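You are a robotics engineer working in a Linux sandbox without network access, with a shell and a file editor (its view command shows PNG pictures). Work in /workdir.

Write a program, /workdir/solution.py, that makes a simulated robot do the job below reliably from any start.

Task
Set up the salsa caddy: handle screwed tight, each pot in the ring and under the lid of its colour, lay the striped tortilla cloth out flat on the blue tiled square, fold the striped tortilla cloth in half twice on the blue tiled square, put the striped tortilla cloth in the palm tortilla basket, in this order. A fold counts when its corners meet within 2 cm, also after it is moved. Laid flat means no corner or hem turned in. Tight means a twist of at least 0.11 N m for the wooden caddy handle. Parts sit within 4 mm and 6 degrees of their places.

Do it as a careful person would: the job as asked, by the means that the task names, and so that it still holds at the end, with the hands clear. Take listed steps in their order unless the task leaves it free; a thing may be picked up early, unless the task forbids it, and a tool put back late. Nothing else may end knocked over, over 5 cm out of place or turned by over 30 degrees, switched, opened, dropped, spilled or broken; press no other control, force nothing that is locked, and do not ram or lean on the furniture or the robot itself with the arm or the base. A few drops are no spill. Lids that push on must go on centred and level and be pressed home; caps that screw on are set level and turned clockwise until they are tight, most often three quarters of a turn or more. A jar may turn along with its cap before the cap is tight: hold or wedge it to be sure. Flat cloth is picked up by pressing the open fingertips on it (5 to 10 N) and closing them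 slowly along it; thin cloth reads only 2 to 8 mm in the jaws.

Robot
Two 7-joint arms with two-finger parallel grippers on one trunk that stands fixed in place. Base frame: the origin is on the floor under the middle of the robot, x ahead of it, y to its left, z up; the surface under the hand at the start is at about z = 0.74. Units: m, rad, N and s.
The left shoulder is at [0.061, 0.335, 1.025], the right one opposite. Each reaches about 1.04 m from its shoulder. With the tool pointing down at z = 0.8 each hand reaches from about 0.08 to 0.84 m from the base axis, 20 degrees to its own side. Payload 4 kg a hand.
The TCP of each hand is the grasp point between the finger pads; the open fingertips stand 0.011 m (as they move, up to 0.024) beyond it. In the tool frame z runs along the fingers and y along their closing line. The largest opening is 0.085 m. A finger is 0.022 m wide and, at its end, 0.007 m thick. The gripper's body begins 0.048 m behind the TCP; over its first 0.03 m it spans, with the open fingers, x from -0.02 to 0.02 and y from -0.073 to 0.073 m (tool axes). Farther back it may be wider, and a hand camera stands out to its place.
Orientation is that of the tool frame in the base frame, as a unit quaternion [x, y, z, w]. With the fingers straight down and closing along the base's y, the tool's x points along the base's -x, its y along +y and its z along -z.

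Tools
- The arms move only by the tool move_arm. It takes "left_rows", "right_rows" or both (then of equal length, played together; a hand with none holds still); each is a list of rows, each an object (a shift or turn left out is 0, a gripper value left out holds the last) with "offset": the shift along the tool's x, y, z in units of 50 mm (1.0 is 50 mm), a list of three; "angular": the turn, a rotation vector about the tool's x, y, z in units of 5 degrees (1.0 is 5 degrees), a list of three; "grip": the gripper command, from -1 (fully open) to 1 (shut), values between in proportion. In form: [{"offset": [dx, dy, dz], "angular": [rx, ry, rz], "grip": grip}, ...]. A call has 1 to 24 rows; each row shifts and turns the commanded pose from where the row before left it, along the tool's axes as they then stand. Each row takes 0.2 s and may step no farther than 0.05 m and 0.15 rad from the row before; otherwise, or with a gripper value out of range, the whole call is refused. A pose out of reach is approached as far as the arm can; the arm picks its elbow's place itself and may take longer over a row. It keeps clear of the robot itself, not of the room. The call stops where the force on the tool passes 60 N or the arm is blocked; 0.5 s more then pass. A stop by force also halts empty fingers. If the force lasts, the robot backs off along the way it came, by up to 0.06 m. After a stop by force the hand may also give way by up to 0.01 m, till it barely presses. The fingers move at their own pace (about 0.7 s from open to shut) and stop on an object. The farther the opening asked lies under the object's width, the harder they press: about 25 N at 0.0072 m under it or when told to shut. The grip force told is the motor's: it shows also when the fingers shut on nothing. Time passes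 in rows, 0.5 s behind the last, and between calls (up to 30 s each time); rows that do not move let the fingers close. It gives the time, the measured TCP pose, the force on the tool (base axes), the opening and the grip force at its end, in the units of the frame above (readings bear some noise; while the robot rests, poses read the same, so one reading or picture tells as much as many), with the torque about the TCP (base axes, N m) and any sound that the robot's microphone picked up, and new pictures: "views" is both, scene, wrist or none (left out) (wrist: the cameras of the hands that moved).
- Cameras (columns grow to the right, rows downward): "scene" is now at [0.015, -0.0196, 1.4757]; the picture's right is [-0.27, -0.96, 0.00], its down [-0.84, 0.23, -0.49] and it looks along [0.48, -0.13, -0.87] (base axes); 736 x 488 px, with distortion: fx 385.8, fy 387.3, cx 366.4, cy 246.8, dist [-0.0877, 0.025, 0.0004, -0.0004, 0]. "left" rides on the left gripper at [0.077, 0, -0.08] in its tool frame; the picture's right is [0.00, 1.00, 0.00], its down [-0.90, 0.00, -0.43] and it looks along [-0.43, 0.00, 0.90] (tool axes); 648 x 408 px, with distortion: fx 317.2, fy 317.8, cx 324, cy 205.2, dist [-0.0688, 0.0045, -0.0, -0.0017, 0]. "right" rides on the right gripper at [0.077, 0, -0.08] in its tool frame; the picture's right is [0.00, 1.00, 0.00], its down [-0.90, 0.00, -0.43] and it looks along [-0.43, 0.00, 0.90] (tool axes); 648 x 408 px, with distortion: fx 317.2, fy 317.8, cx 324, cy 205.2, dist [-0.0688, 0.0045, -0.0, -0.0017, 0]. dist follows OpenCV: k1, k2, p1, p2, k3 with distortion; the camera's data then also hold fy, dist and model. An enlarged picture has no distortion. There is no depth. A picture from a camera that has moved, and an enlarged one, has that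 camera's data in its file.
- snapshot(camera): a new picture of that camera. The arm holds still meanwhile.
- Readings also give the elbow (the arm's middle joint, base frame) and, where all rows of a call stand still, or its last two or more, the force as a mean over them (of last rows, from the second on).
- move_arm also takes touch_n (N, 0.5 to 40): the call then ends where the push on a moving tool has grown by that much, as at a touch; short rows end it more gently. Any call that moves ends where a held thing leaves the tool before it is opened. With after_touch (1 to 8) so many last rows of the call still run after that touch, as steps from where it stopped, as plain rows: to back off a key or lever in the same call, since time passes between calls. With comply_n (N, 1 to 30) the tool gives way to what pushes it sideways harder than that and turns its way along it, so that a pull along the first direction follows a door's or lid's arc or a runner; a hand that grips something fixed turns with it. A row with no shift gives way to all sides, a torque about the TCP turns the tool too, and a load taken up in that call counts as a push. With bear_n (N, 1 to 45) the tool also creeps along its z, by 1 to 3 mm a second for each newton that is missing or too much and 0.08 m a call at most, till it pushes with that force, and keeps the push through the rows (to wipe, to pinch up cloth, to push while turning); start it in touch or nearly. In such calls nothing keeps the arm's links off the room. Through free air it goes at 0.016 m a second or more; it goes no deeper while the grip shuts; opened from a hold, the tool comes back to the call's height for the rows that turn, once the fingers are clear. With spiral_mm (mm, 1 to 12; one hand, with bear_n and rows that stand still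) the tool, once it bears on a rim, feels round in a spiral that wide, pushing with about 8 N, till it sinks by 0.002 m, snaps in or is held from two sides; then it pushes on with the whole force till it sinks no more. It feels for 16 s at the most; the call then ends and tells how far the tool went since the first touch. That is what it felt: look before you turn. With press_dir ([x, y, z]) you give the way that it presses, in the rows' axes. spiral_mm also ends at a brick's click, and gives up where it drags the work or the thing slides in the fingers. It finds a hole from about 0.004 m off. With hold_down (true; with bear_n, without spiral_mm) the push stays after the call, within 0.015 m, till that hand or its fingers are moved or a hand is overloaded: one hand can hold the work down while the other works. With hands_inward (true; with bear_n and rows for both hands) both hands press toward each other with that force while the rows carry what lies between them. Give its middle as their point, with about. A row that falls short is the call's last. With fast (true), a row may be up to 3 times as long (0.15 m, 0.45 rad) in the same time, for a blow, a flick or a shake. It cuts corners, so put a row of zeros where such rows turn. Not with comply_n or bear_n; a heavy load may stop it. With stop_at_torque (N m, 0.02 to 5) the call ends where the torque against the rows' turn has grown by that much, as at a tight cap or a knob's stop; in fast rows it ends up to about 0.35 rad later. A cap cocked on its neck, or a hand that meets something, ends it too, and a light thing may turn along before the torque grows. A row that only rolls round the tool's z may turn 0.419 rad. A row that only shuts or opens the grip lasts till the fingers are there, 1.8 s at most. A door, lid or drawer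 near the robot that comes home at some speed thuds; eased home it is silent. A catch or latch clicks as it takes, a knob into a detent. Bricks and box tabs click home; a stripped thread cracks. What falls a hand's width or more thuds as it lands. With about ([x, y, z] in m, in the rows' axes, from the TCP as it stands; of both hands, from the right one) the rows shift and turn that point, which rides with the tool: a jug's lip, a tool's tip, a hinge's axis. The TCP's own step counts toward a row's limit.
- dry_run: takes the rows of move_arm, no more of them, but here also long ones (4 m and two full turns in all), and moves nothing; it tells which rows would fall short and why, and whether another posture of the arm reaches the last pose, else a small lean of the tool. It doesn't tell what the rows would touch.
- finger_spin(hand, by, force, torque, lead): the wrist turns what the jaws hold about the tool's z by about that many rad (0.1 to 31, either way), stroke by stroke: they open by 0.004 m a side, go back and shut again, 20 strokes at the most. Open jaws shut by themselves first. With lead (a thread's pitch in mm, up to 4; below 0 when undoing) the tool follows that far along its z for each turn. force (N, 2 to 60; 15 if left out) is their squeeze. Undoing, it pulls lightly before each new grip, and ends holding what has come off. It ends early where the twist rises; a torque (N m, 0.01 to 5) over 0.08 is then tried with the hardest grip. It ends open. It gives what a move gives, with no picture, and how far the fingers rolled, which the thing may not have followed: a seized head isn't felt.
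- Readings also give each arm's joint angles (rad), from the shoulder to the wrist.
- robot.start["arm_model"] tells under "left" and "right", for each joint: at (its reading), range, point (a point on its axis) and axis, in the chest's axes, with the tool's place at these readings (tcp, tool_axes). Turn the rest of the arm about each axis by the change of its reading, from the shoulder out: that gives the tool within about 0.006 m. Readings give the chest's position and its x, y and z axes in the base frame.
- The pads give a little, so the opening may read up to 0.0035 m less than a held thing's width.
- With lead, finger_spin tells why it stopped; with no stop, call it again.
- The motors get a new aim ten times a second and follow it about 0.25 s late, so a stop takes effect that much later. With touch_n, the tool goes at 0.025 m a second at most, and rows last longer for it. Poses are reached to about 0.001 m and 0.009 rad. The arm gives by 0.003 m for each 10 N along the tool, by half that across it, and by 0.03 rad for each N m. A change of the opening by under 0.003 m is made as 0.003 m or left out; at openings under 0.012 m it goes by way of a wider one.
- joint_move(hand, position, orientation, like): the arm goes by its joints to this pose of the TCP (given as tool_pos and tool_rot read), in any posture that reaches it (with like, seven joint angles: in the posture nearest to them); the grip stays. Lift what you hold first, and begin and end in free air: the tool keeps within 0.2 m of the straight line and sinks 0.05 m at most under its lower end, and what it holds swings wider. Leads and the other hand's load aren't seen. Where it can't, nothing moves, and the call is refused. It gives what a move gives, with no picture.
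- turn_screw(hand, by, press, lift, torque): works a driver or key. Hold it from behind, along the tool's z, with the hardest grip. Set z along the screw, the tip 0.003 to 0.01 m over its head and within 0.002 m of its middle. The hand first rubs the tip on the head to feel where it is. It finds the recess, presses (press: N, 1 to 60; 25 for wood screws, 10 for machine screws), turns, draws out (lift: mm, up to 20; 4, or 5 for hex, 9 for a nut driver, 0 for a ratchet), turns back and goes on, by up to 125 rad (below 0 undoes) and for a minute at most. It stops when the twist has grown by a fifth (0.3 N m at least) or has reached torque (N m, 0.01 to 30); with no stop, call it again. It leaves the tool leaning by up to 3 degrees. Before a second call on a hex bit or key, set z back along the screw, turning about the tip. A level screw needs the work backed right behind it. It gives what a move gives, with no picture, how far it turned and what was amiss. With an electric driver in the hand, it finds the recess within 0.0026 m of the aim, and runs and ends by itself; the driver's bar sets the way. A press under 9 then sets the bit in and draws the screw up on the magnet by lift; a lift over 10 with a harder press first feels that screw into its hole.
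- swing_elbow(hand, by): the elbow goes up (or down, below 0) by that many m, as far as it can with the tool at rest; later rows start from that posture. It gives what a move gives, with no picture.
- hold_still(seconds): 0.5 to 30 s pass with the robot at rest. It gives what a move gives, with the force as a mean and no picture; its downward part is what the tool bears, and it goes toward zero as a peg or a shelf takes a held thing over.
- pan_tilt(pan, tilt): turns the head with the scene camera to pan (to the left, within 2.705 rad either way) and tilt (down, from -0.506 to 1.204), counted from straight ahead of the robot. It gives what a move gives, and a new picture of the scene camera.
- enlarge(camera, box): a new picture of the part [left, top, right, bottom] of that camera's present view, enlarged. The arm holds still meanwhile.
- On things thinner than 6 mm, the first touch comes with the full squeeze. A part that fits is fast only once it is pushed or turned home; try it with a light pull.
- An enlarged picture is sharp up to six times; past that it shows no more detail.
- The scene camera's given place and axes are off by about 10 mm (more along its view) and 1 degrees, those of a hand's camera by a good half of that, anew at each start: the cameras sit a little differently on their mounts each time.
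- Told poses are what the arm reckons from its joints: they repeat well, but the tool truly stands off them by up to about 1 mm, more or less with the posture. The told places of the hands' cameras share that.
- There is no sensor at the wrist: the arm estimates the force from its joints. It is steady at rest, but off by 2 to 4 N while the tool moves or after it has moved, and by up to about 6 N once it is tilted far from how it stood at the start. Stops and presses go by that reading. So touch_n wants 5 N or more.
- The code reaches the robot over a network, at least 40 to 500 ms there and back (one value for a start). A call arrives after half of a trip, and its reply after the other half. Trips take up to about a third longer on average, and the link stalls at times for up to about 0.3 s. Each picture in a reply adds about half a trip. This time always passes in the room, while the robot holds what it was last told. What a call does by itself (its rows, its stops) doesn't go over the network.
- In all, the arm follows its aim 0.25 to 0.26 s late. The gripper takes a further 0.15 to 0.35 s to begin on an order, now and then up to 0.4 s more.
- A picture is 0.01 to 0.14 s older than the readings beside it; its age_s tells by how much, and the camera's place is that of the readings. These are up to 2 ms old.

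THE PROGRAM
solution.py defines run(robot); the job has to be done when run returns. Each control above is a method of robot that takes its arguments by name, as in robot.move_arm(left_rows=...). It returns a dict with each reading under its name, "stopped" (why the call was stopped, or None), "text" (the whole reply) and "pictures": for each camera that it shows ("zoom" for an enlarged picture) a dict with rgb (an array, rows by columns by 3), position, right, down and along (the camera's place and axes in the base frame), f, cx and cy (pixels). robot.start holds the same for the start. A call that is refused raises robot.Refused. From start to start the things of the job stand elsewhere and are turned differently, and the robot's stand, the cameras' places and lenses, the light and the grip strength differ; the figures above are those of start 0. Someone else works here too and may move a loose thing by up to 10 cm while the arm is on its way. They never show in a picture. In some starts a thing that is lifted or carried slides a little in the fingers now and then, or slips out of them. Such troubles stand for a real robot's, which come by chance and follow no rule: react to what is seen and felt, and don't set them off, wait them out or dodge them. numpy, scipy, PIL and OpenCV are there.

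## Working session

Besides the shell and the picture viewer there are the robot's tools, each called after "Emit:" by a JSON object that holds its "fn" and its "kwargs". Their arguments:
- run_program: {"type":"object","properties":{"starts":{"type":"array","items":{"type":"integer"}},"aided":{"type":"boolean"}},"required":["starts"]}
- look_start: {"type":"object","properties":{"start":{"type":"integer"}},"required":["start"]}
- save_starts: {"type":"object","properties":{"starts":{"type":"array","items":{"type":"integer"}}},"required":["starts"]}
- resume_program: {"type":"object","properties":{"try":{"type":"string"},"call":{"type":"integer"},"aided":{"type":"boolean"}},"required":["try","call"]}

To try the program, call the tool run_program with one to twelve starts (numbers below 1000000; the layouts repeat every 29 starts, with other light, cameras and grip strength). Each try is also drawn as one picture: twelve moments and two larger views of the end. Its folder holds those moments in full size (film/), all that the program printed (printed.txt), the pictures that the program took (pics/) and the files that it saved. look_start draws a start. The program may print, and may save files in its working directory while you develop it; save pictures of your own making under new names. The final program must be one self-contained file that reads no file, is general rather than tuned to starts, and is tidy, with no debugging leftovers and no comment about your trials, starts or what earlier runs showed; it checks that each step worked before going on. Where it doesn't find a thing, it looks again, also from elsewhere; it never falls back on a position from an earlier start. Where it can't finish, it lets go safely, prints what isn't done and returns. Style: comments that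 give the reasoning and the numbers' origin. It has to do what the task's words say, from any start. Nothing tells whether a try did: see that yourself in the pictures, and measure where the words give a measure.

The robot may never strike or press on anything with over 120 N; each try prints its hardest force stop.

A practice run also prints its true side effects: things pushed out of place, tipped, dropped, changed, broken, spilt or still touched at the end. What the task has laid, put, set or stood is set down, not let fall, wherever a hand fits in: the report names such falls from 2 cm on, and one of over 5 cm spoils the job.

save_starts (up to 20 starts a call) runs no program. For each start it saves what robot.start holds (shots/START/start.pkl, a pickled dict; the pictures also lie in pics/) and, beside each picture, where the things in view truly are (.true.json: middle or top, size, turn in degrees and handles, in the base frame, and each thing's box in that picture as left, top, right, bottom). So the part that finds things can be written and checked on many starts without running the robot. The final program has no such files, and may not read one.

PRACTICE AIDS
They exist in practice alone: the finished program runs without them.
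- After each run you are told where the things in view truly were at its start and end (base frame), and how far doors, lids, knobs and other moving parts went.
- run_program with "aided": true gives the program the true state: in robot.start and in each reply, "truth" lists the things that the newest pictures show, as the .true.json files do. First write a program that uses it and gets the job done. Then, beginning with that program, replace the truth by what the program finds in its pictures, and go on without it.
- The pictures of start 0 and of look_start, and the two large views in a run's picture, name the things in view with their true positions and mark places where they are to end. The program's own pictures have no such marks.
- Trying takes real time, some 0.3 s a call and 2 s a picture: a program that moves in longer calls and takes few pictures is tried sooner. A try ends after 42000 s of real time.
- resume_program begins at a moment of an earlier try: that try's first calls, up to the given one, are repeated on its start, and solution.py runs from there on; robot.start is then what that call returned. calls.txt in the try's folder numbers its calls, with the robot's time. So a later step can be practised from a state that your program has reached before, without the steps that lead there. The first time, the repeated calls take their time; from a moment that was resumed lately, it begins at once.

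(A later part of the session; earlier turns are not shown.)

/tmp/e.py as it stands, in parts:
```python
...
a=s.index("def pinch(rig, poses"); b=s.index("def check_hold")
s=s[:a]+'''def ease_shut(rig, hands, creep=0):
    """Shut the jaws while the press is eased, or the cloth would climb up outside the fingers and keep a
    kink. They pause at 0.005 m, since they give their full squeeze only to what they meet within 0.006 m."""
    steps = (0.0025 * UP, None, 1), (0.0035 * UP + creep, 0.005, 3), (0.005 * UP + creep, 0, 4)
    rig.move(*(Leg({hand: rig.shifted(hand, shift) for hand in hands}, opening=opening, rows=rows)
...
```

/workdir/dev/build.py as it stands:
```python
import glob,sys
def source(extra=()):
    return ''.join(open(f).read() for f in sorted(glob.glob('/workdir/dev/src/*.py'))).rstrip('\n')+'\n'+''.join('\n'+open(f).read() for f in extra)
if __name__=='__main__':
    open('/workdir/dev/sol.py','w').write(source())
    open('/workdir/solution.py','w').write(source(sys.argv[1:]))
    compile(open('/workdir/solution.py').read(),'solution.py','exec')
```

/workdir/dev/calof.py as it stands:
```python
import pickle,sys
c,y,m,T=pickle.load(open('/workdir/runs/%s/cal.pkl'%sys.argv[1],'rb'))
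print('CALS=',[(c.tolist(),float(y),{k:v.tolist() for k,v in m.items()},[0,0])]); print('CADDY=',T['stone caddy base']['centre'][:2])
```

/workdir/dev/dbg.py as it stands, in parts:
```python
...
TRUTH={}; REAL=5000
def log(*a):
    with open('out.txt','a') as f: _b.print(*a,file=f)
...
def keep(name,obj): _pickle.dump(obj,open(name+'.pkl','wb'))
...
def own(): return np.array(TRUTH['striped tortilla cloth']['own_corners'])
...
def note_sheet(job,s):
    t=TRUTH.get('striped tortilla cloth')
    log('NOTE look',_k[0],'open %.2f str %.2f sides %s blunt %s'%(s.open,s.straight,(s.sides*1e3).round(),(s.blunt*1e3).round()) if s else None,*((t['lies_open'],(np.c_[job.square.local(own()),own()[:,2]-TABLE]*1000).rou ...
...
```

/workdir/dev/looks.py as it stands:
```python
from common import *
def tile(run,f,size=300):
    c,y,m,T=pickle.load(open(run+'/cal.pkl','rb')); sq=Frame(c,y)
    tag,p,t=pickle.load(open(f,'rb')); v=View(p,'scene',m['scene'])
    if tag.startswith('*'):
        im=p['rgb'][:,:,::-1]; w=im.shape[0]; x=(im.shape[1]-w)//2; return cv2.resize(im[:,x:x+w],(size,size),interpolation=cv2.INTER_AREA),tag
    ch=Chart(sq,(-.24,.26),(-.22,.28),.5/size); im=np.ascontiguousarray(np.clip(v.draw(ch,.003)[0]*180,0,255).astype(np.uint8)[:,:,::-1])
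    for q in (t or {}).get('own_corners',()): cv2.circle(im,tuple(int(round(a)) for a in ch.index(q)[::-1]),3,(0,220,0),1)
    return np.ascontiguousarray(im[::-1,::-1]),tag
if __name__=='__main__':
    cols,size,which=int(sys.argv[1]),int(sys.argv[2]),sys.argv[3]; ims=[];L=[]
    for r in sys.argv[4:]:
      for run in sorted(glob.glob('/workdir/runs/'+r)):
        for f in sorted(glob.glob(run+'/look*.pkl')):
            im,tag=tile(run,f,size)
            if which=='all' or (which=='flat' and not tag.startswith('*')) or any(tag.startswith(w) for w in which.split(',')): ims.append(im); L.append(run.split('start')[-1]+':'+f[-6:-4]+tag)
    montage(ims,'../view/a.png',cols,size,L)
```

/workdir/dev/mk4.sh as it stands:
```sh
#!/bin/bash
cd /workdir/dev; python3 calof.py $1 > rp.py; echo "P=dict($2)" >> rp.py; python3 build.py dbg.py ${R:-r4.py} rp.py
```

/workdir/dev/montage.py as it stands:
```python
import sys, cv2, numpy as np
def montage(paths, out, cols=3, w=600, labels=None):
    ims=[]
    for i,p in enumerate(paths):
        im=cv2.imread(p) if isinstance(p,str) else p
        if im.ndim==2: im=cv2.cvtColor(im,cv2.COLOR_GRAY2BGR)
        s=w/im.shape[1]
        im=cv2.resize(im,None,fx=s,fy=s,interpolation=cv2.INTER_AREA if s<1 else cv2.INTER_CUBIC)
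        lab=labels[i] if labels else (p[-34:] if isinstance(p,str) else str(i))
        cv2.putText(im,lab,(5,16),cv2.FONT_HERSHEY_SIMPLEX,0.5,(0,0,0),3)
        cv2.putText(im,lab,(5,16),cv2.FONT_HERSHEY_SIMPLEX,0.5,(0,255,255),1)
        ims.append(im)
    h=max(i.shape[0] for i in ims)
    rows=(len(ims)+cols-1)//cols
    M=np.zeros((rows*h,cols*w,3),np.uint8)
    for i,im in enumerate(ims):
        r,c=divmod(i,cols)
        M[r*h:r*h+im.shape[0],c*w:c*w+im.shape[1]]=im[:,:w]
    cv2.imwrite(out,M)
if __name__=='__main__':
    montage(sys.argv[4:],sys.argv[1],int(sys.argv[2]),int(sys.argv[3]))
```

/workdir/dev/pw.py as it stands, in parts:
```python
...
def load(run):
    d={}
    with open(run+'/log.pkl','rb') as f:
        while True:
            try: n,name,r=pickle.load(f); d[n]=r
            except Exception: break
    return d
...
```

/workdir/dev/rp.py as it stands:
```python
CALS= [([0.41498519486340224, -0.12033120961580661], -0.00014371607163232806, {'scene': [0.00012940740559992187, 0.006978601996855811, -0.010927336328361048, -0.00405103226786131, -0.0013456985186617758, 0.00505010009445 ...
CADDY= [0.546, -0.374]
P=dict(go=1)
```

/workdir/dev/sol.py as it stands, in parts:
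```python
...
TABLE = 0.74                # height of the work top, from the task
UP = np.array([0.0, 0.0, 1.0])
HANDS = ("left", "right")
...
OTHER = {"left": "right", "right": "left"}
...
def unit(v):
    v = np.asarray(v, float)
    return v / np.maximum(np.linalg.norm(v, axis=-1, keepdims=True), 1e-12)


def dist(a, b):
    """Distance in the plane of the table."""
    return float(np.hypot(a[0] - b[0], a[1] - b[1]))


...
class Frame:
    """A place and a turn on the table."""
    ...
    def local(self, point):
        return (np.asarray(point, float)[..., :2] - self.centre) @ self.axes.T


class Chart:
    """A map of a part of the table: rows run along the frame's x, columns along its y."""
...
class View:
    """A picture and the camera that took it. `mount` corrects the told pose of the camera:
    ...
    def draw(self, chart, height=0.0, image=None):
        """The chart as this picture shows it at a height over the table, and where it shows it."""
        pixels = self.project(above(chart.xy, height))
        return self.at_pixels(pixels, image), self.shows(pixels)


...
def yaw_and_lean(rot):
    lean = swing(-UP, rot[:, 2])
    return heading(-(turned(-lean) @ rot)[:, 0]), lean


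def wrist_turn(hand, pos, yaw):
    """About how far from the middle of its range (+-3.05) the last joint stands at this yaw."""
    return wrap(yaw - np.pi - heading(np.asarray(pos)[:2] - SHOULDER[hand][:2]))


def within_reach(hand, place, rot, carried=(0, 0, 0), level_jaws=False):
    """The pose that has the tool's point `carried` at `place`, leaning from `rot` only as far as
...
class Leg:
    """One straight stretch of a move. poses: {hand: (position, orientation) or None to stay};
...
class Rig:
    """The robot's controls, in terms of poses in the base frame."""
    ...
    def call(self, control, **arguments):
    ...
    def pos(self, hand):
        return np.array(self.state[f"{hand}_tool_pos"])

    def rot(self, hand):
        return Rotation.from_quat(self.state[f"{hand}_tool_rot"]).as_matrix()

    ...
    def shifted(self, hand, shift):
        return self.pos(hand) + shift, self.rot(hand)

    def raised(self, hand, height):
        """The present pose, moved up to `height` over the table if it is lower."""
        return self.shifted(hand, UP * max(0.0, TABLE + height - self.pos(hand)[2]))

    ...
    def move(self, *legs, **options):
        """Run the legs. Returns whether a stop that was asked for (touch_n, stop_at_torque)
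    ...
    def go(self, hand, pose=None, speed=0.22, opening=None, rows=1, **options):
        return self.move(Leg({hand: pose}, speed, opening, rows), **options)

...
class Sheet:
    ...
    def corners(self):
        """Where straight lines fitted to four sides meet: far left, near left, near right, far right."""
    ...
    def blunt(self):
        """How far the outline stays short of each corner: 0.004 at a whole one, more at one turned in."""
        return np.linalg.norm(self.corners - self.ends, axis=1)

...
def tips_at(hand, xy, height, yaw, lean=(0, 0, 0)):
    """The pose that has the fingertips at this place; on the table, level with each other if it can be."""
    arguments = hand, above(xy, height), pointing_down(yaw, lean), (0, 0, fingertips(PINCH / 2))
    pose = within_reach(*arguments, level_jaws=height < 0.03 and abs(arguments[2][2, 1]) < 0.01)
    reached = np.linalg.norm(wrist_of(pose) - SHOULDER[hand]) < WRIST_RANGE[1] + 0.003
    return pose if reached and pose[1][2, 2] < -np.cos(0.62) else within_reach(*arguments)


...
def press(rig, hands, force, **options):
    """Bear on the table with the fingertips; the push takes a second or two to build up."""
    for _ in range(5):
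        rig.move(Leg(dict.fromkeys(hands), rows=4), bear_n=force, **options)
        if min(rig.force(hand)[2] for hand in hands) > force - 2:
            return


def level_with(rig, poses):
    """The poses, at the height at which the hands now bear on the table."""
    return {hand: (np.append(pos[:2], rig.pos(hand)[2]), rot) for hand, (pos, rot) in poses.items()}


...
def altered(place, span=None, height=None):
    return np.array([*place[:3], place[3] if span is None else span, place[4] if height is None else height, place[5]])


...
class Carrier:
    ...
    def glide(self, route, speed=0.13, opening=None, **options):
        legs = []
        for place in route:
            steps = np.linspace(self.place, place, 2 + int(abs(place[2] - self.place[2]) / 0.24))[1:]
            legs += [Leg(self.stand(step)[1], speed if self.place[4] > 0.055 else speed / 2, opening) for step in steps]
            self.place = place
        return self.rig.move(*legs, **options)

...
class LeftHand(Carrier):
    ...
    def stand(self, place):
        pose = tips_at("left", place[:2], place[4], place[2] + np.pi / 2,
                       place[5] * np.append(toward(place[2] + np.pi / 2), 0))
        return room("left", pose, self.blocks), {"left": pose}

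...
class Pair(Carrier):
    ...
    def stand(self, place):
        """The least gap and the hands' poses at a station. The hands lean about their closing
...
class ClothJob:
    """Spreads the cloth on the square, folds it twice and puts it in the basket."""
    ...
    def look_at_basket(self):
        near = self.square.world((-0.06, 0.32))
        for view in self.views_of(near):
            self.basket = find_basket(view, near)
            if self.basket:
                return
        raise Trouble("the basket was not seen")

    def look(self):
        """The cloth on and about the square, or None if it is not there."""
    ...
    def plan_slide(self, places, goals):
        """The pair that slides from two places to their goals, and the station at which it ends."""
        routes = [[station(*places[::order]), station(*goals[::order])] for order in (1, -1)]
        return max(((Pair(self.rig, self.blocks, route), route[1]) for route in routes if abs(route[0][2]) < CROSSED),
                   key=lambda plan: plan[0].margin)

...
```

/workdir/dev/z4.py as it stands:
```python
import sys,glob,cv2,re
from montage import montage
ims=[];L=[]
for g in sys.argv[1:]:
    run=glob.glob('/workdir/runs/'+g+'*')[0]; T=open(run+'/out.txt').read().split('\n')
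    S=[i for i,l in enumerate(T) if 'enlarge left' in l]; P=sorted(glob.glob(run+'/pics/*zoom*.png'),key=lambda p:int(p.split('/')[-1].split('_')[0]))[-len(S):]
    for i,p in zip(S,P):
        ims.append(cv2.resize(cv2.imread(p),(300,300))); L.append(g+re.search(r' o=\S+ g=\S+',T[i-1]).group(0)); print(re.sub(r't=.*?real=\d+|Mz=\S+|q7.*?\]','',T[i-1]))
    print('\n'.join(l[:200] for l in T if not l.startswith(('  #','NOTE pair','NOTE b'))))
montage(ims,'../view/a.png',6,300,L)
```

```bash
cd /workdir/runs; ls 120_start223; grep -il "spil" */*.txt | head; ls -d * | awk -F_start '$2%29==24' | tr '\n' ' '; cd /workdir/dev; sed -n '95,312p' src/40_caddy.py
```

```text
cal.pkl
calls.txt
film
film.png
log.pkl
look01.pkl
look02.pkl
look03.pkl
look04.pkl
look05.pkl
look06.pkl
look07.pkl
look08.pkl
look09.pkl
look10.pkl
look11.pkl
look12.pkl
look13.pkl
look14.pkl
look15.pkl
look16.pkl
look17.pkl
look18.pkl
look19.pkl
look20.pkl
look21.pkl
look22.pkl
look23.pkl
look24.pkl
look25.pkl
look26.pkl
look27.pkl
look28.pkl
look29.pkl
look30.pkl
look31.pkl
look32.pkl
look33.pkl
look34.pkl
look35.pkl
look36.pkl
look37.pkl
look38.pkl
look39.pkl
look40.pkl
look41.pkl
look42.pkl
look43.pkl
look44.pkl
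look45.pkl
look46.pkl
look47.pkl
look48.pkl
look49.pkl
look50.pkl
look51.pkl
look52.pkl
look53.pkl
out.txt
pics
printed.txt
solution.py
004_start24 005_start24 006_start24 009_start24 010_start24 011_start24 012_start24 013_start24 015_start24 015_start53 016_start24 017_start24 018_start24 019_start24 019_start53 028_start82 050_start82 073_start140 073_start169 104_start198 105_start227 123_start256 123_start285 123_start314         middle = np.pi + heading(part.foot - SHOULDER[self.hand])
        return middle + max(np.arange(-2.2, 2.21, 0.1), key=merit)

    def pick(self, part, wanted_turn=0.0):
        """Take a part along its own axis, and right it slowly, so that nothing slops over."""
        rig, hand = self.rig, self.hand
        width, opening, height = GRASP[part.kind]
        if part.kind != "handle" and (part.tilt > 0.1 or part.support < 0.7):
            self.look_closer(part)
        rig.unwind(hand)
        yaw = self.grasp_yaw(part, wanted_turn)
        lean = swing(UP, part.axis) * (part.tilt > 0.1)     # less than 6 degrees is the fit's noise
        pos, rot = reaching(hand, part.at(height), yaw, lean)
        # Where the hand can't lean as the part does, it must yet come down with the part between its jaws.
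        pos += rot[:, 1] * (rot[:, 1] @ (part.at(height - 0.015) - pos))
        near, back = pos - 0.045 * rot[:, 2], unit(part.axis - rot[:, 1] * (rot[:, 1] @ part.axis))
        rig.move(Leg({hand: reaching(hand, above(near, 0.2), yaw)}, opening=OPEN),
                 Leg({hand: within_reach(hand, near, rot)}))
        self.confirm(part)
        rig.move(Leg({hand: None}, opening=opening), Leg({hand: (pos + 0.02 * back, rot)}, 0.06))
        if rig.go(hand, (pos, rot), 0.025, touch_n=8):
            raise Trouble(f"the fingers met something on the way to the {part}")
        rig.move(Leg({hand: None}, opening=(opening, width), rows=3), Leg({hand: None}, opening=0))
        if abs(rig.opening(hand) - width) > 0.005:
            raise Trouble(f"the jaws read {rig.opening(hand):.3f} m, not the width of the {part}")
        # The pads centre and align the part along their closing line, the tool's y.
        axis = unit(rig.rot(hand).T @ turned(lean) @ UP * [1, 0, 1])
        middle = rig.rot(hand).T @ (part.at(height) - rig.pos(hand)) * [1, 0, 1]
        self.held = Part(part.kind, part.colour, middle - height * axis, axis)
        rig.move(*(Leg({hand: self.holding_at(part.foot + lift * UP, yaw)}, 0.03) for lift in (0.009, 0.02)))
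        if part.kind == "pot" and part.tilt > BRIM_TILT:
            self.brimful.add(part.colour)
            if part.colour == "white":      # stiff cream stays heaped till it is tipped 30 degrees back
                back, foot = turned(-0.56 * unit(lean)) @ UP, part.foot + 0.04 * UP
                rig.move(*(Leg({hand: self.holding_at(foot, yaw, axis)}, 0.04, rows=rows)
                           for axis, rows in ((UP, 1), (back, 1), (back, 20), (UP, 1))))

    def held_now(self):
        pos, rot, held = self.rig.pos(self.hand), self.rig.rot(self.hand), self.held
        return Part(held.kind, held.colour, pos + rot @ held.foot, rot @ held.axis)

    def holding_at(self, foot, yaw, axis=UP):
        """The pose that has the held part along an axis, with its foot at this point."""
        lean = swing(pointing_down(yaw) @ self.held.axis, axis)
        return within_reach(self.hand, foot, pointing_down(yaw, lean), self.held.foot)

    def check_hold(self):
        if abs(self.rig.opening(self.hand) - GRASP[self.held.kind][0]) > 0.008:
            raise Trouble(f"the {self.held} slipped out of the fingers")

    def route(self, part, goal, yaw):
        """Poses that carry the held part to over `goal`: low, but clear of what it crosses,
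        and round the mounted handle, which is taller than the fingers are long."""
        hand, stud, start = self.hand, self.layout.stud[:2], self.held_now().foot[:2]
        share = np.linspace(0, 1, 13)
        first = wrist_turn(hand, start, yaw_and_lean(self.rig.rot(hand))[0])
        turns = first + (wrist_turn(hand, goal, yaw) - first) * share
        yaws = turns + np.pi + np.linspace(*(heading(end[:2] - SHOULDER[hand][:2]) for end in (start, goal)), len(share))
        points = np.linspace(start, goal[:2], len(share))
        if part.kind != "handle":
            bearings = heading(start - stud) + wrap(heading(goal[:2] - stud) - heading(start - stud)) * share
            radii = np.maximum(np.linspace(dist(start, stud), dist(goal, stud), len(share)),
                               room_for_hand(yaws - bearings - np.pi) + 0.004)
            points[1:-1] = (stud + radii[:, None] * toward(bearings).T)[1:-1]
        clear = 0.03 if part.kind == "handle" else 0.015        # the handle's head may slide 0.02 m in the jaws
        heights = [max([BOARD] + [top for place, radius, top in self.layout.obstacles(part)
                                  if dist(point, place) < radius + 0.055]) + clear for point in points]
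        heights = ndimage.maximum_filter1d(heights, 3)
        heights = np.minimum(np.maximum.accumulate(heights), np.maximum.accumulate(heights[::-1])[::-1])
        return [self.holding_at(above(point, height), angle) for point, height, angle in zip(points, heights, yaws)]

    def follow(self, poses):
        speeds = 0.03 + 0.07 * np.sin(np.linspace(0, np.pi, len(poses)))      # no jolt at either end
        self.rig.move(*(Leg({self.hand: pose}, speed) for pose, speed in zip(poses, speeds)))

    def lower(self, foot, yaw):
        """Lower the held part till it touches; returns how far over `foot` its own foot stopped."""
        self.rig.go(self.hand, self.holding_at(foot - 0.006 * UP, yaw), 0.015, touch_n=6)
        return self.held_now().foot[2] - foot[2]

    def release(self, kind):
        self.rig.go(self.hand, opening=GRASP[kind][1])
        self.held = None
        pos, rot = self.rig.shifted(self.hand, 0.035 * UP)
        self.rig.move(Leg({self.hand: within_reach(self.hand, pos, rot)}, 0.06),
                      Leg({self.hand: reaching(self.hand, above(pos, 0.2), yaw_and_lean(rot)[0])}, 0.15))

    def bring(self, part, goal, yaw):
        """Carry a part to `goal` and set it in. If that fails, as when it has slid in the fingers,
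        put it back."""
        way = []
        try:
            self.pick(part, wrist_turn(self.hand, goal, yaw))
            way = self.route(part, goal, yaw)
            self.follow(way)
            self.check_hold()
            self.confirm_base()
            self.set_in(goal, yaw)
        except Trouble:
            if way and self.rig.opening(self.hand) > GRASP[part.kind][0] - 0.008:
                self.follow(way[::-1])
                self.lower(above(part.foot, 0), yaw_and_lean(way[0][1])[0])
            raise
        finally:
            self.release(part.kind)

    def cover_brimful(self, foot, yaw):
        """Like lower, for the lid of a brimful pot. Stiff cream squirts out under a lid that is
        pressed, so that one is only entered and left to settle. Thin salsa wells out round a plug
        that creeps in, so those are shut in one short stroke."""
        if self.held.colour == "white":
            self.rig.move(*(Leg({self.hand: self.holding_at(foot + height * UP, yaw)}, speed, rows=rows)
                            for height, speed, rows in ((0.009, 0.01, 1), (0.002, 0.003, 1), (0.002, 0.003, 15))))
            return 0.0
        self.rig.go(self.hand, self.holding_at(foot - 0.0045 * UP, yaw), 0.125)
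        return self.held_now().foot[2] - foot[2]

    def set_in(self, goal, yaw):
        """Set the held part in at the aim or, if it lands on an edge there, on circles round it."""
        kind = self.held.kind
        put = self.cover_brimful if kind == "lid" and self.held.colour in self.brimful else self.lower
        for offset in [(0, 0), *0.0018 * OUTWARD[::10], *0.0033 * OUTWARD[::5]][:None if kind == "handle" else 7]:
            aim = goal + [*offset, 0]
            if self.rig.go(self.hand, self.holding_at(aim + 0.018 * UP, yaw), 0.025, touch_n=8):
                raise Trouble(f"the {self.held} touched too early")
            gap = put(aim, yaw)
            note("seat", self.held, offset, gap)
            if gap < SUNK[kind]:
                return
            if gap > 0.017:     # no edge is that high
                raise Trouble(f"the {self.held} touched too early")
            self.rig.go(self.hand, self.rig.shifted(self.hand, 0.013 * UP))
            self.check_hold()
        raise Trouble(f"the {self.held} did not go into its seat")

    def tighten(self):
        """Spin the handle down its five turns of 1.25 mm thread, and prove the twist."""
        rig, hand = self.rig, self.hand
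        _, opening, height = GRASP["handle"]
        pos = self.layout.handle.at(height)
        yaw = np.pi + heading(pos - SHOULDER[hand])
        rig.unwind(hand)
        rig.move(Leg({hand: reaching(hand, above(pos, 0.2), yaw)}, opening=OPEN),
                 Leg({hand: reaching(hand, pos + 0.045 * UP, yaw)}))
        try:
            self.confirm_base()
            rig.go(hand, reaching(hand, pos, yaw), 0.06, opening)
            for _ in range(6):      # a call turns about 15 rad at most
                if rig.call("finger_spin", hand=hand, by=15, force=20, torque=0.16, lead=1.25)["stopped"]:
                    if any(self.twist(angle) > TIGHT for angle in (0.03, 0.06, 0.12)):
                        return self.make_room()
            raise Trouble("the handle did not get tight")
        finally:
            self.release("handle")

    def twist(self, angle):
        """The torque with which the handle resists a small further turn. The reading drifts while
        the arm moves, so it is taken at rest, against the reading once the jaws have let go."""
        rig, hand = self.rig, self.hand
        rig.go(hand, opening=0)
        rig.go(hand, (rig.pos(hand), turned(-angle * UP) @ rig.rot(hand)), rows=4)
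        twisting = rig.state[f"{hand}_moment"][2]
        rig.go(hand, opening=GRASP["handle"][1])
        note("twist", angle, twisting - rig.state[f"{hand}_moment"][2])
        return twisting - rig.state[f"{hand}_moment"][2]

    def make_room(self):
        """If the base crowds the square, or its far ring is beyond an upright hand's reach, lift it
        aside by its handle, by less than the 5 cm allowed."""
        rig, hand, layout = self.rig, self.hand, self.layout

        def lack(shift):
            crowding = self.square.local(layout.stud + shift)[1] + BASE_RADIUS + SQUARE / 2 + 0.03
            beyond = max(dist(ring + shift, SHOULDER[hand]) for ring in layout.rings.values()) - 0.705
            blocked = any(dist(layout.stud + shift, part.foot) < BASE_RADIUS + RIM + 0.01
                          for part in layout.loose.values())
            return max(crowding, 0) + 2 * max(beyond, 0) + (0.1 + 10 * blocked) * np.linalg.norm(shift)

        shift = min((np.append(length * way, 0) for length in (0, 0.022, 0.033, 0.044) for way in OUTWARD), key=lack)
        if lack(0 * shift) - lack(shift) > 0.01:
            rig.go(hand, opening=0)
            rig.move(*(Leg({hand: rig.shifted(hand, step)}, 0.025) for step in (0.012 * UP, shift + 0.012 * UP, shift)))

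    def mount_handle(self):
        if not self.survey().handle_on:
            stud = self.layout.stud
            self.bring(self.layout.handle, stud, np.pi + heading(stud - SHOULDER[self.hand]))
            if not self.survey().handle_on:
                raise Trouble("the handle does not stand on the stud")
        self.tighten()
        self.layout = None

    def order(self):
        """The colours in the order of work. Pots that lean on the board's edge come last, when the
        others are safely shut; among them the steepest, which is nearest to running over, is first."""
        layout = self.survey()
        tilts = {colour: layout.loose.get(("pot", colour), layout.tops[colour]).tilt for colour in COLOURS}
        return sorted(COLOURS, key=lambda colour: (tilts[colour] > BRIM_TILT, -tilts[colour]))

    def place(self, kind, colour):
        """One pot or lid; the survey that checks it also serves the next part."""
        layout = self.layout or self.survey()
        try:
            if (kind, colour) in layout.loose:
                goal = above(layout.rings[colour], SEAT[kind])
                # The hand's flat back goes toward the handle, as far as the wrist's range allows.
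                yaw = heading(layout.stud - goal)
                turn = wrist_turn(self.hand, goal, yaw)
                self.bring(layout.loose[kind, colour], goal, yaw - turn + np.clip(turn, -WRIST_LIMIT, WRIST_LIMIT))
                if kind == "lid":
                    self.lidded.add(colour)
                if (kind, colour) in self.survey().loose:
                    raise Trouble(f"the {colour} {kind} is not seen in its place")
        except Trouble:
            self.layout = None
            raise
```

```bash
cd /workdir/dev; for s in 223:1 223:7 223:8 223:12 225:10; do grep -B2 "NOTE look ${s#*:} " /workdir/runs/120_start${s%:*}/out.txt | cut -c1-25 | tr '\n' ' '; grep -B8 "NOTE look ${s#*:} " /workdir/runs/120_start${s%:*}/out.txt | grep real= | tail -1 | cut -c1-40; done; cat > /tmp/v.py <<'E'
from looks import *
ims=[];L=[]
for R,s,k,i in [(120,223,8,1),(120,223,11,2),(120,223,13,2),(120,223,15,1),(120,223,21,3),(120,223,22,0),(120,225,10,2),(120,225,13,2),(120,225,14,1),(120,225,43,0),(120,232,35,2),(120,232,37,1)]:
    run=f'/workdir/runs/{R}_start{s}'; c,y,m,T=pickle.load(open(run+'/cal.pkl','rb')); sq=Frame(c,y)
    tag,p,t=pickle.load(open(f'{run}/look{k:02d}.pkl','rb')); v=View(p,'scene',m['scene'])
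    o=np.array(t['own_corners']); q=o[np.argmax(sq.local(o)@[(1,1),(-1,1),(-1,-1),(1,-1)][i])]
    ch=Chart(Frame(q[:2],y),(-.04,.04),(-.04,.04),.08/300)
    im=v.draw(ch,.004)[0][:300,:300,::-1][::-1,::-1]; ims.append(np.ascontiguousarray(np.clip(im/np.percentile(im,98),0,1)**1.5*255).astype(np.uint8)); L.append(f'{s}:{k}')
montage(ims,'../view/a.png',6,300,L)
E
PYTHONPATH=. timeout 100 python3 /tmp/v.py
```

```text
  #261 enlarge scene NOTE basket 0.1829 [0.392 NOTE look 1 None 0.22 [[3   #259 move_arm t=611.1 real=612  l[1] p
  #371 enlarge scene NOTE basket 0.1894 [0.392 NOTE look 7 open 0.90 str   #369 move_arm t=877.6 real=1463  l[1] 
  #381 enlarge scene NOTE basket 0.1914 [0.392 NOTE look 8 open 0.94 str   #379 move_arm t=897.3 real=1486  l[13]
  #435 enlarge scene NOTE basket 0.1916 [0.392 NOTE look 12 open 0.98 st   #433 move_arm t=1020.6 real=1700  l[1]
  #426 enlarge scene NOTE basket 0.221 [0.3953 NOTE look 10 open 0.96 st   #424 move_arm t=958.0 real=1742  l[13]Traceback (most recent call last):
  File "/tmp/v.py", line 1, in <module>
    from looks import *
  File "/workdir/dev/looks.py", line 1, in <module>
    from common import *
  File "/workdir/dev/common.py", line 2, in <module>
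    import build; exec(build.source())
                  ~~~~^^^^^^^^^^^^^^^^
  File "<string>", line 6, in <module>
ModuleNotFoundError: No module named 'cv2'
```

View /workdir/view/a.png

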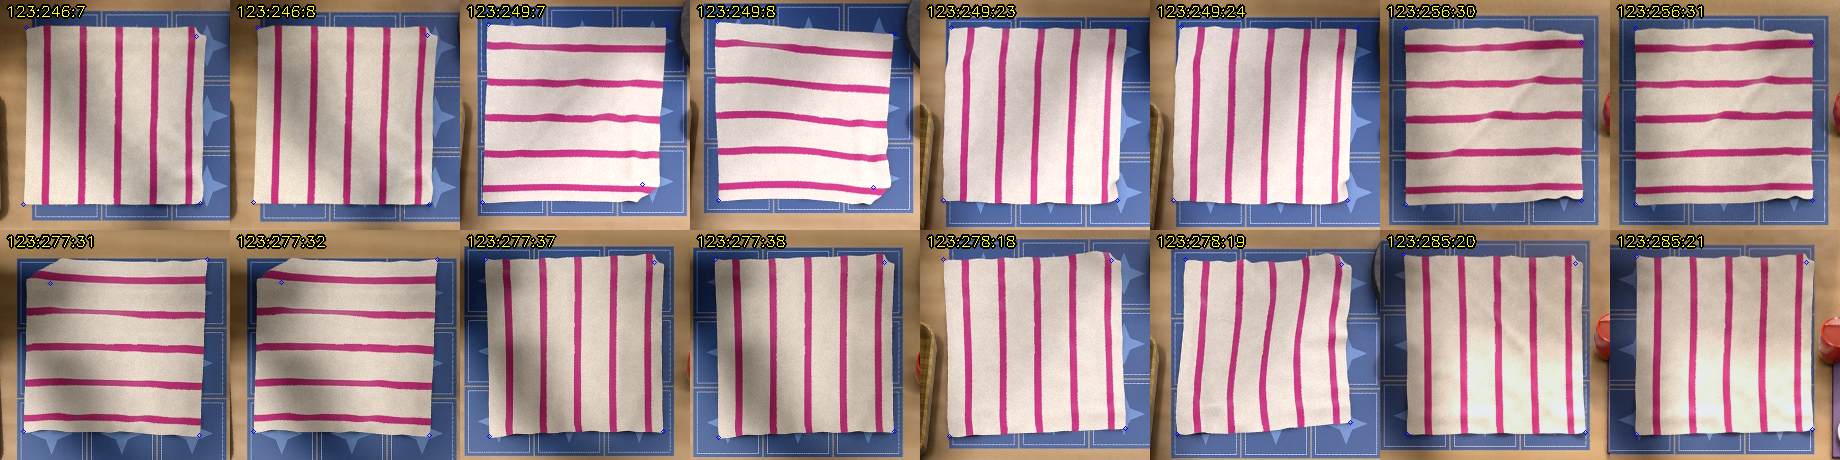

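```bash
cd /workdir/dev; cp /tmp/v.py ev.py; timeout 100 python3 ev.py; grep "NOTE look 7 " /workdir/runs/123_start278/out.txt
```

```text
NOTE look 7 open 0.26 str 0.93 sides [153. 152. 149. 143.] blunt [2. 5. 5. 2.] 0.27 [[-92, 95, 3], [-81, 102, 1], [-93, 100, 2], [-94, 90, 1]]
```

View /workdir/view/a.png

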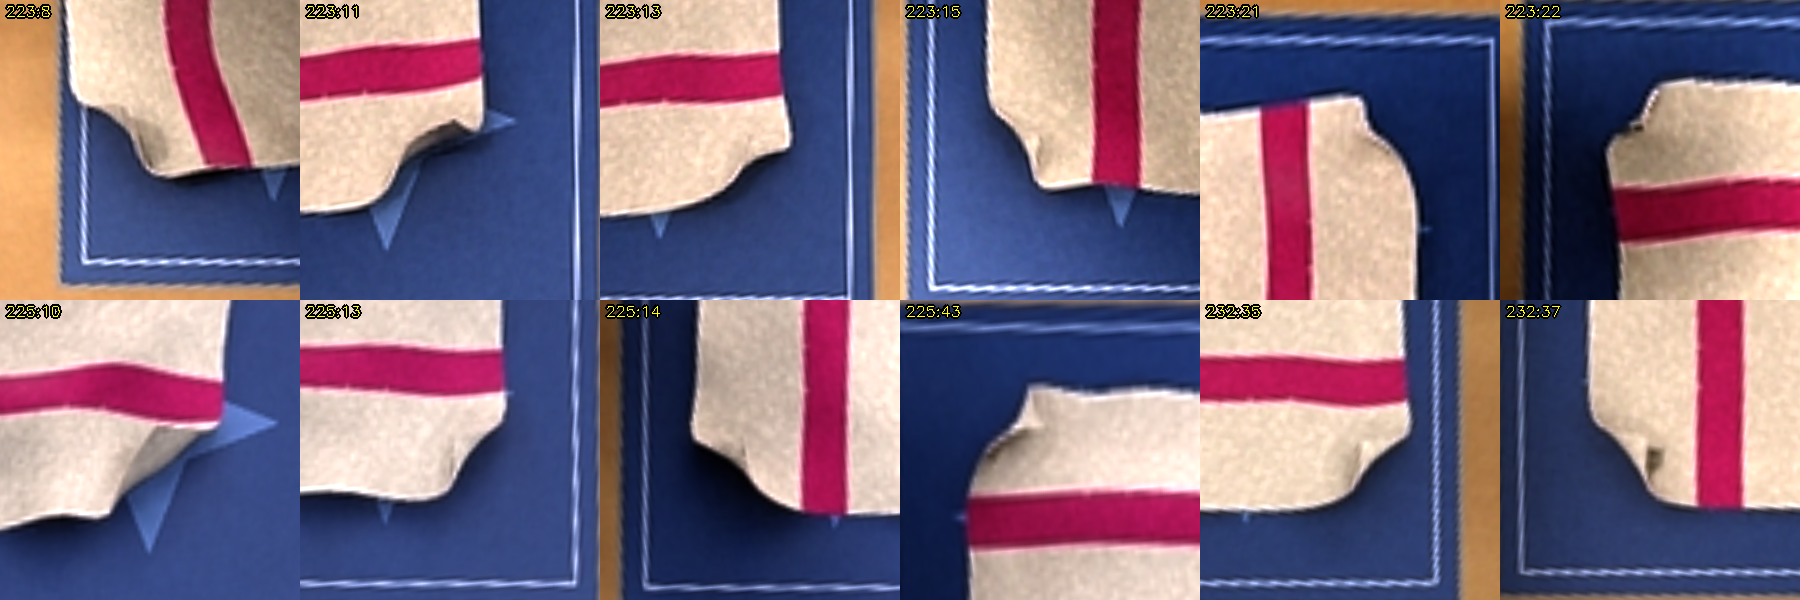

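```bash
cd /workdir/dev; cat > r6.py <<'E'
def shot(rig,hand):
    rig.call('enlarge',camera=hand,box=[224,130,424,330]); log('EAR',((own()[np.argmin(np.linalg.norm(own()[:,:2]-EAR[0],axis=1))]-[*EAR[0],TABLE])*1e3).round())
EAR=[0]
def remedy(self,sheet,kind,a=.05,b=.006,h=.003,force=0,opening=0,turn=0,side=0):
    rig,number=self.rig,sheet.blunt.argmax(); corner=EAR[0]=sheet.corners[number]; u=unit(sheet.centre-corner)
    pin,start,end=corner+np.outer((0.3,a,b),u)
    pair,goal=self.plan_slide([start,pin],[end,pin]); pair.glide([altered(pair.place,height=.19),altered(pair.place,height=.06)],0.2,0)
    w=min(HANDS,key=lambda hand:dist(rig.pos(hand),start)); o=OTHER[w]
    yaw=yaw_and_lean(rig.rot(w))[0]
    if turn: yaw=min((yaw+np.pi/2,yaw-np.pi/2),key=lambda y:abs(wrist_turn(w,start,y)))
    rig.move(Leg({o:pair.stand(altered(pair.place,height=.005))[1][o]},0.1),Leg({w:tips_at(w,start,.03,yaw)},opening=opening))
    press(rig,[o],9,hold_down=True); shot(rig,w)
    rig.go(w,tips_at(w,start,h,yaw),0.06)
    if force: press(rig,[w],force)
    if kind=='pinch':
        with contextlib.suppress(Slipped): rig.move(Leg({w:None},opening=(opening,.005),rows=5),Leg({w:None},opening=0,rows=4))
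    shot(rig,w)
    with contextlib.suppress(Slipped): rig.move(Leg(level_with(rig,{w:tips_at(w,end,h,yaw)}),0.04),**({'bear_n':force} if force else {}))
    shot(rig,w)
    if kind=='pinch': rig.go(w,opening=.02)
    elif not force: press(rig,[w],8)
    rig.move(Leg({x:rig.shifted(x,.03*UP) for x in HANDS},0.1)); shot(rig,w)
    rig.move(Leg({x:within_reach(x,*rig.raised(x,.2)) for x in HANDS}))
def run(robot):
    rig=Rig(robot); rig.head=rig.call('snapshot',camera='scene')['pictures']['scene']
    c,y,m,b=CALS[0]; sq=Frame(c,y); rig.mounts={k:np.array(v) for k,v in m.items()}
    keep('cal',(sq.centre,sq.yaw,rig.mounts,TRUTH)); log('P',P)
    try:
        c=ClothJob(rig,sq,np.array(TRUTH['stone caddy base']['centre'][:2]))
        sheet=c.look(); c.look_at_basket(); note_sheet(c,sheet)
        for r in P['series']:
            log('TRY',r); remedy(c,sheet,**r); sheet=c.look(); note_sheet(c,sheet)
            if sheet.blunt.max()<.007: break
    except Exception: log(_tb.format_exc())
E
sed -i "s/if 'enlarge left' in l\]/if 'enlarge ' in l]/; s/        ims.append(cv2.resize(cv2.imread(p),(300,300))); L.append(g+re.search(r' o=\\\\S+ g=\\\\S+',T\[i-1\]).group(0)); print/        if 'scene' in T[i]: continue\n        ims.append(cv2.resize(cv2.imread(p),(300,300))); L.append(g+re.search(r' o=\\\\S+ g=\\\\S+',T[i-1]).group(0)); 0 and print/; s/a.png',6/a.png',4/" z4.py; cat z4.py | tail -7; R=r6.py ./mk4.sh 120_start223 "series=[dict(kind='wipe'),dict(kind='pinch',a=.022,b=-.008,opening=.03),dict(kind='pinch',a=.018,b=-.012,opening=.03,turn=1)]"; grep -n " 1020.6 s" -A2 /workdir/runs/120_start223/calls.txt
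```

```text
    run=glob.glob('/workdir/runs/'+g+'*')[0]; T=open(run+'/out.txt').read().split('\n')
    S=[i for i,l in enumerate(T) if 'enlarge ' in l]; P=sorted(glob.glob(run+'/pics/*zoom*.png'),key=lambda p:int(p.split('/')[-1].split('_')[0]))[-len(S):]
    for i,p in zip(S,P):
        if 'scene' in T[i]: continue
        ims.append(cv2.resize(cv2.imread(p),(300,300))); L.append(g+re.search(r' o=\S+ g=\S+',T[i-1]).group(0)); 0 and print(re.sub(r't=.*?real=\d+|Mz=\S+|q7.*?\]','',T[i-1]))
    print('\n'.join(l[:200] for l in T if not l.startswith(('  #','NOTE pair','NOTE b'))))
montage(ims,'../view/a.png',4,300,L)
433:433 1020.6 s move_arm
434-434 1020.7 s enlarge
435-435 1021.0 s enlarge
```

Emit:
{"fn": "resume_program", "kwargs": {"try": "120_start223", "call": 433, "aided": true}}

```text
start 223: the program ran to its end; ended at 1122 s after 53 calls; force stops 0; side effects: none; picture: runs/130_start223/film.png
truly, at the start (base frame, m): stone caddy base middle [0.602, -0.357, 0.756], turned -93.0 degrees; red salsa pot middle [0.437, -0.218, 0.769], turned -93.0 degrees; red pot lid middle [0.33, -0.235, 0.763], turned -104.0 degrees; green salsa pot middle [0.433, -0.295, 0.769], turned -93.0 degrees; green pot lid middle [0.349, -0.369, 0.763], turned -93.0 degrees; white cream pot middle [0.429, -0.373, 0.769], turned -93.0 degrees; white pot lid middle [0.322, -0.023, 0.755], turned -166.0 degrees; wooden caddy handle middle [0.415, -0.451, 0.81], turned -93.0 degrees; striped tortilla cloth middle [0.687, 0.399, 0.759], its own corners [[0.81, 0.364, 0.741], [0.761, 0.415, 0.741], [0.649, 0.41, 0.749], [0.708, 0.394, 0.767]], 22% lying open; blue tiled square top [0.465, 0.03, 0.74], turned 90.0 degrees; tortilla basket top [0.391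, 0.362, 0.745], turned -99.0 degrees; palm tortilla basket middle [0.391, 0.362, 0.76], turned -99.0 degrees; purple prep board middle [0.391, -0.329, 0.744], turned -93.0 degrees
truly, at the end (base frame, m): stone caddy base middle [0.602, -0.357, 0.756], turned -94.0 degrees; red salsa pot middle [0.665, -0.36, 0.779], turned -112.0 degrees; red pot lid middle [0.665, -0.359, 0.809], turned -127.0 degrees; green salsa pot middle [0.574, -0.299, 0.779], turned -96.0 degrees; green pot lid middle [0.575, -0.299, 0.809], turned -95.0 degrees; white cream pot middle [0.567, -0.41, 0.779], turned -96.0 degrees; white pot lid middle [0.567, -0.411, 0.809], turned 135.0 degrees; wooden caddy handle middle [0.602, -0.357, 0.82], turned -75.0 degrees; striped tortilla cloth middle [0.452, 0.016, 0.742], its own corners [[0.312, 0.15, 0.741], [0.599, 0.165, 0.741], [0.589, -0.125, 0.744], [0.319, -0.124, 0.756]], 91% lying open; blue tiled square top [0.465, 0.03, 0.74], turned 90.0 degrees; tortilla basket top [0.391, 0.362, 0.745], turned -99.0 degrees; palm tortilla basket middle [0.391, 0.362, 0.76], turned -99.0 degrees; purple prep board middle [0.391, -0.329, 0.744], turned -93.0 degrees
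```

```bash
cd /workdir/dev; timeout 60 python3 z4.py 130
```

```text
P {'series': [{'kind': 'wipe'}, {'kind': 'pinch', 'a': 0.022, 'b': -0.008, 'opening': 0.03}, {'kind': 'pinch', 'a': 0.018, 'b': -0.012, 'opening': 0.03, 'turn': 1}]}
NOTE look 1 open 0.98 str 0.93 sides [290. 292. 292. 292.] blunt [ 4.  2. 15.  2.] 0.98 [[-144, 146, 1], [148, 145, 1], [149, -146, 3], [-130, -137, 9]]
TRY {'kind': 'wipe'}
EAR [17.  8.  9.]
EAR [17.  8. 10.]
EAR [ 1. -5.  3.]
EAR [11.  1. 16.]
NOTE look 2 open 0.99 str 0.93 sides [290. 292. 293. 292.] blunt [ 4.  2. 13.  0.] 0.98 [[-144, 146, 1], [148, 145, 1], [149, -146, 4], [-136, -144, 16]]
TRY {'kind': 'pinch', 'a': 0.022, 'b': -0.008, 'opening': 0.03}
EAR [11.  1. 16.]
EAR [ 7. -2. 10.]
EAR [ 2. -5.  3.]
EAR [11.  1. 16.]
NOTE look 3 open 0.99 str 0.93 sides [290. 292. 292. 292.] blunt [ 4.  2. 13.  1.] 0.98 [[-144, 146, 1], [149, 145, 1], [149, -146, 4], [-136, -144, 16]]
TRY {'kind': 'pinch', 'a': 0.018, 'b': -0.012, 'opening': 0.03, 'turn': 1}
EAR [11.  1. 16.]
EAR [19.  6. 17.]
EAR [ -2. -15.  16.]
EAR [ -0. -10.  16.]
NOTE look 4 open 0.92 str 0.85 sides [285. 273. 279. 289.] blunt [8. 2. 9. 1.] 0.91 [[-154, 119, 1], [133, 134, 1], [123, -156, 4], [-147, -155, 16]]
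```

View /workdir/view/a.png

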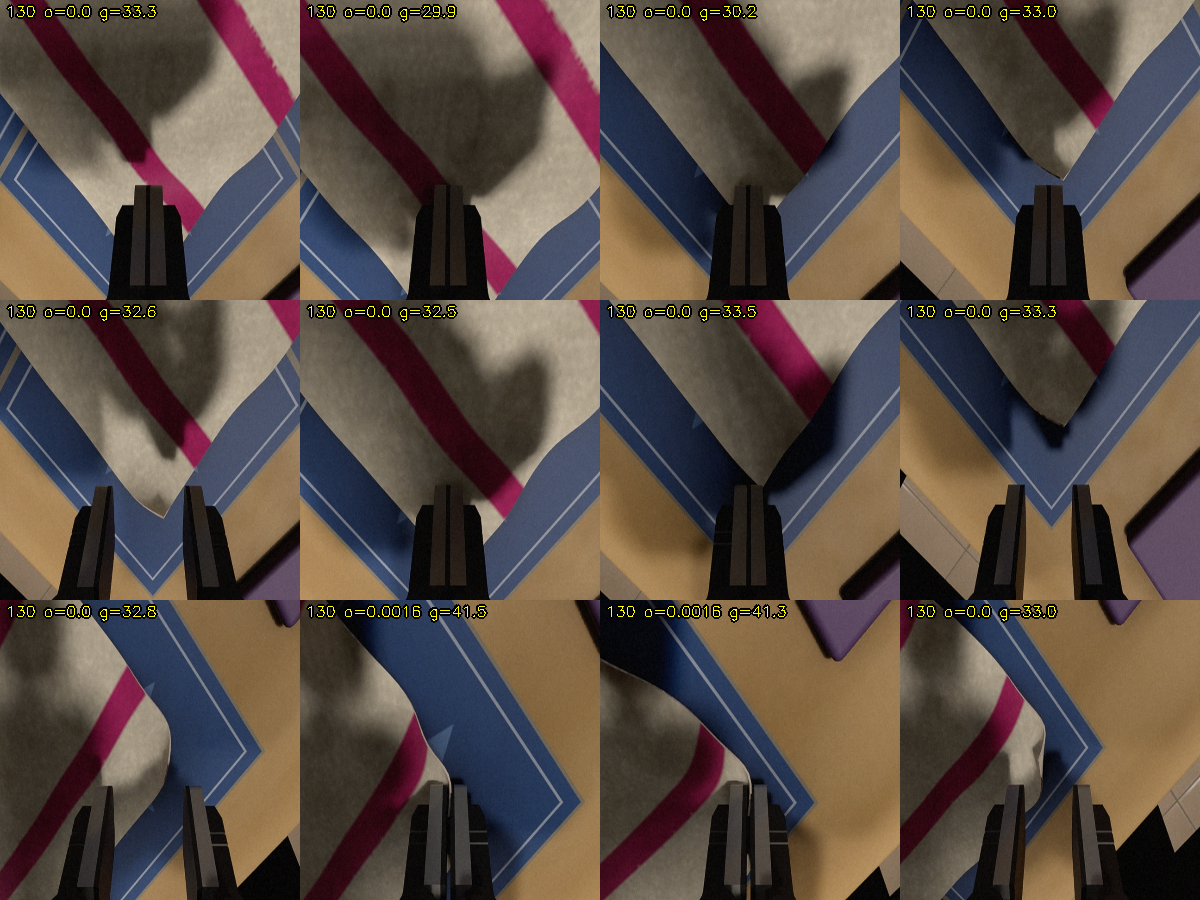

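```bash
cd /workdir/dev; sed -i "s/turn=0,side=0):/turn=0,iron=8,wait=0):/; s/    elif not force: press(rig,\[w\],8)/    elif not force:\n        press(rig,[w],iron)\n        if wait: rig.call('hold_still',seconds=wait)/" r6.py; R=r6.py ./mk4.sh 120_start223 "series=[dict(kind='wipe',b=.016,iron=25,wait=3),dict(kind='wipe',a=.045,b=-.015,force=5)]"
```

```text
(no output)
```

Emit:
{"fn": "resume_program", "kwargs": {"try": "120_start223", "call": 433, "aided": true}}

```text
start 223: the program ran to its end; ended at 1073 s after 38 calls; force stops 0; side effects: none; picture: runs/131_start223/film.png
truly, at the start (base frame, m): stone caddy base middle [0.602, -0.357, 0.756], turned -93.0 degrees; red salsa pot middle [0.437, -0.218, 0.769], turned -93.0 degrees; red pot lid middle [0.33, -0.235, 0.763], turned -104.0 degrees; green salsa pot middle [0.433, -0.295, 0.769], turned -93.0 degrees; green pot lid middle [0.349, -0.369, 0.763], turned -93.0 degrees; white cream pot middle [0.429, -0.373, 0.769], turned -93.0 degrees; white pot lid middle [0.322, -0.023, 0.755], turned -166.0 degrees; wooden caddy handle middle [0.415, -0.451, 0.81], turned -93.0 degrees; striped tortilla cloth middle [0.687, 0.399, 0.759], its own corners [[0.81, 0.364, 0.741], [0.761, 0.415, 0.741], [0.649, 0.41, 0.749], [0.708, 0.394, 0.767]], 22% lying open; blue tiled square top [0.465, 0.03, 0.74], turned 90.0 degrees; tortilla basket top [0.391, 0.362, 0.745], turned -99.0 degrees; palm tortilla basket middle [0.391, 0.362, 0.76], turned -99.0 degrees; purple prep board middle [0.391, -0.329, 0.744], turned -93.0 degrees
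truly, at the end (base frame, m): stone caddy base middle [0.602, -0.357, 0.756], turned -94.0 degrees; red salsa pot middle [0.665, -0.36, 0.779], turned -112.0 degrees; red pot lid middle [0.665, -0.359, 0.809], turned -127.0 degrees; green salsa pot middle [0.574, -0.299, 0.779], turned -96.0 degrees; green pot lid middle [0.575, -0.299, 0.809], turned -95.0 degrees; white cream pot middle [0.567, -0.41, 0.779], turned -96.0 degrees; white pot lid middle [0.567, -0.411, 0.809], turned 135.0 degrees; wooden caddy handle middle [0.602, -0.357, 0.82], turned -75.0 degrees; striped tortilla cloth middle [0.369, -0.32, 0.763], its own corners [[0.426, -0.422, 0.749], [0.316, -0.413, 0.75], [0.379, -0.401, 0.749], [0.377, -0.294, 0.772]], 25% lying open; blue tiled square top [0.465, 0.03, 0.74], turned 90.0 degrees; tortilla basket top [0.391, 0.362, 0.745], turned -99.0 degrees; palm tortilla basket middle [0.391, 0.362, 0.76], turned -99.0 degrees; purple prep board middle [0.391, -0.329, 0.744], turned -93.0 degrees
```

```bash
cd /workdir/dev; n=$(ls /workdir/runs | tail -1 | cut -c1-3); echo $n; timeout 60 python3 z4.py $n
```

```text
131
P {'series': [{'kind': 'wipe', 'b': 0.016, 'iron': 25, 'wait': 3}, {'kind': 'wipe', 'a': 0.045, 'b': -0.015, 'force': 5}]}
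NOTE look 1 open 0.99 str 0.93 sides [289. 293. 292. 292.] blunt [ 4.  3. 14.  2.] 0.98 [[-144, 146, 1], [148, 145, 1], [149, -146, 3], [-130, -137, 9]]
TRY {'kind': 'wipe', 'b': 0.016, 'iron': 25, 'wait': 3}
EAR [17.  8.  9.]
EAR [17.  8. 10.]
EAR [ 3. -3.  7.]
EAR [11.  2. 16.]
NOTE look 2 open 0.99 str 0.93 sides [290. 292. 292. 292.] blunt [ 4.  2. 13.  1.] 0.98 [[-144, 146, 1], [149, 145, 1], [149, -147, 4], [-136, -143, 16]]
TRY {'kind': 'wipe', 'a': 0.045, 'b': -0.015, 'force': 5}
EAR [12.  2. 16.]
EAR [13.  2. 16.]
EAR [-10. -19.  24.]
EAR [-15. -27.  42.]
NOTE look 3 None 0.25 [[-40, -453, 9], [-150, -444, 10], [-87, -432, 9], [-89, -325, 32]]
Traceback (most recent call last):
  File "solution.py", line 2108, in run
    if sheet.blunt.max()<.007: break
       ^^^^^^^^^^^
AttributeError: 'NoneType' object has no attribute 'blunt'
```

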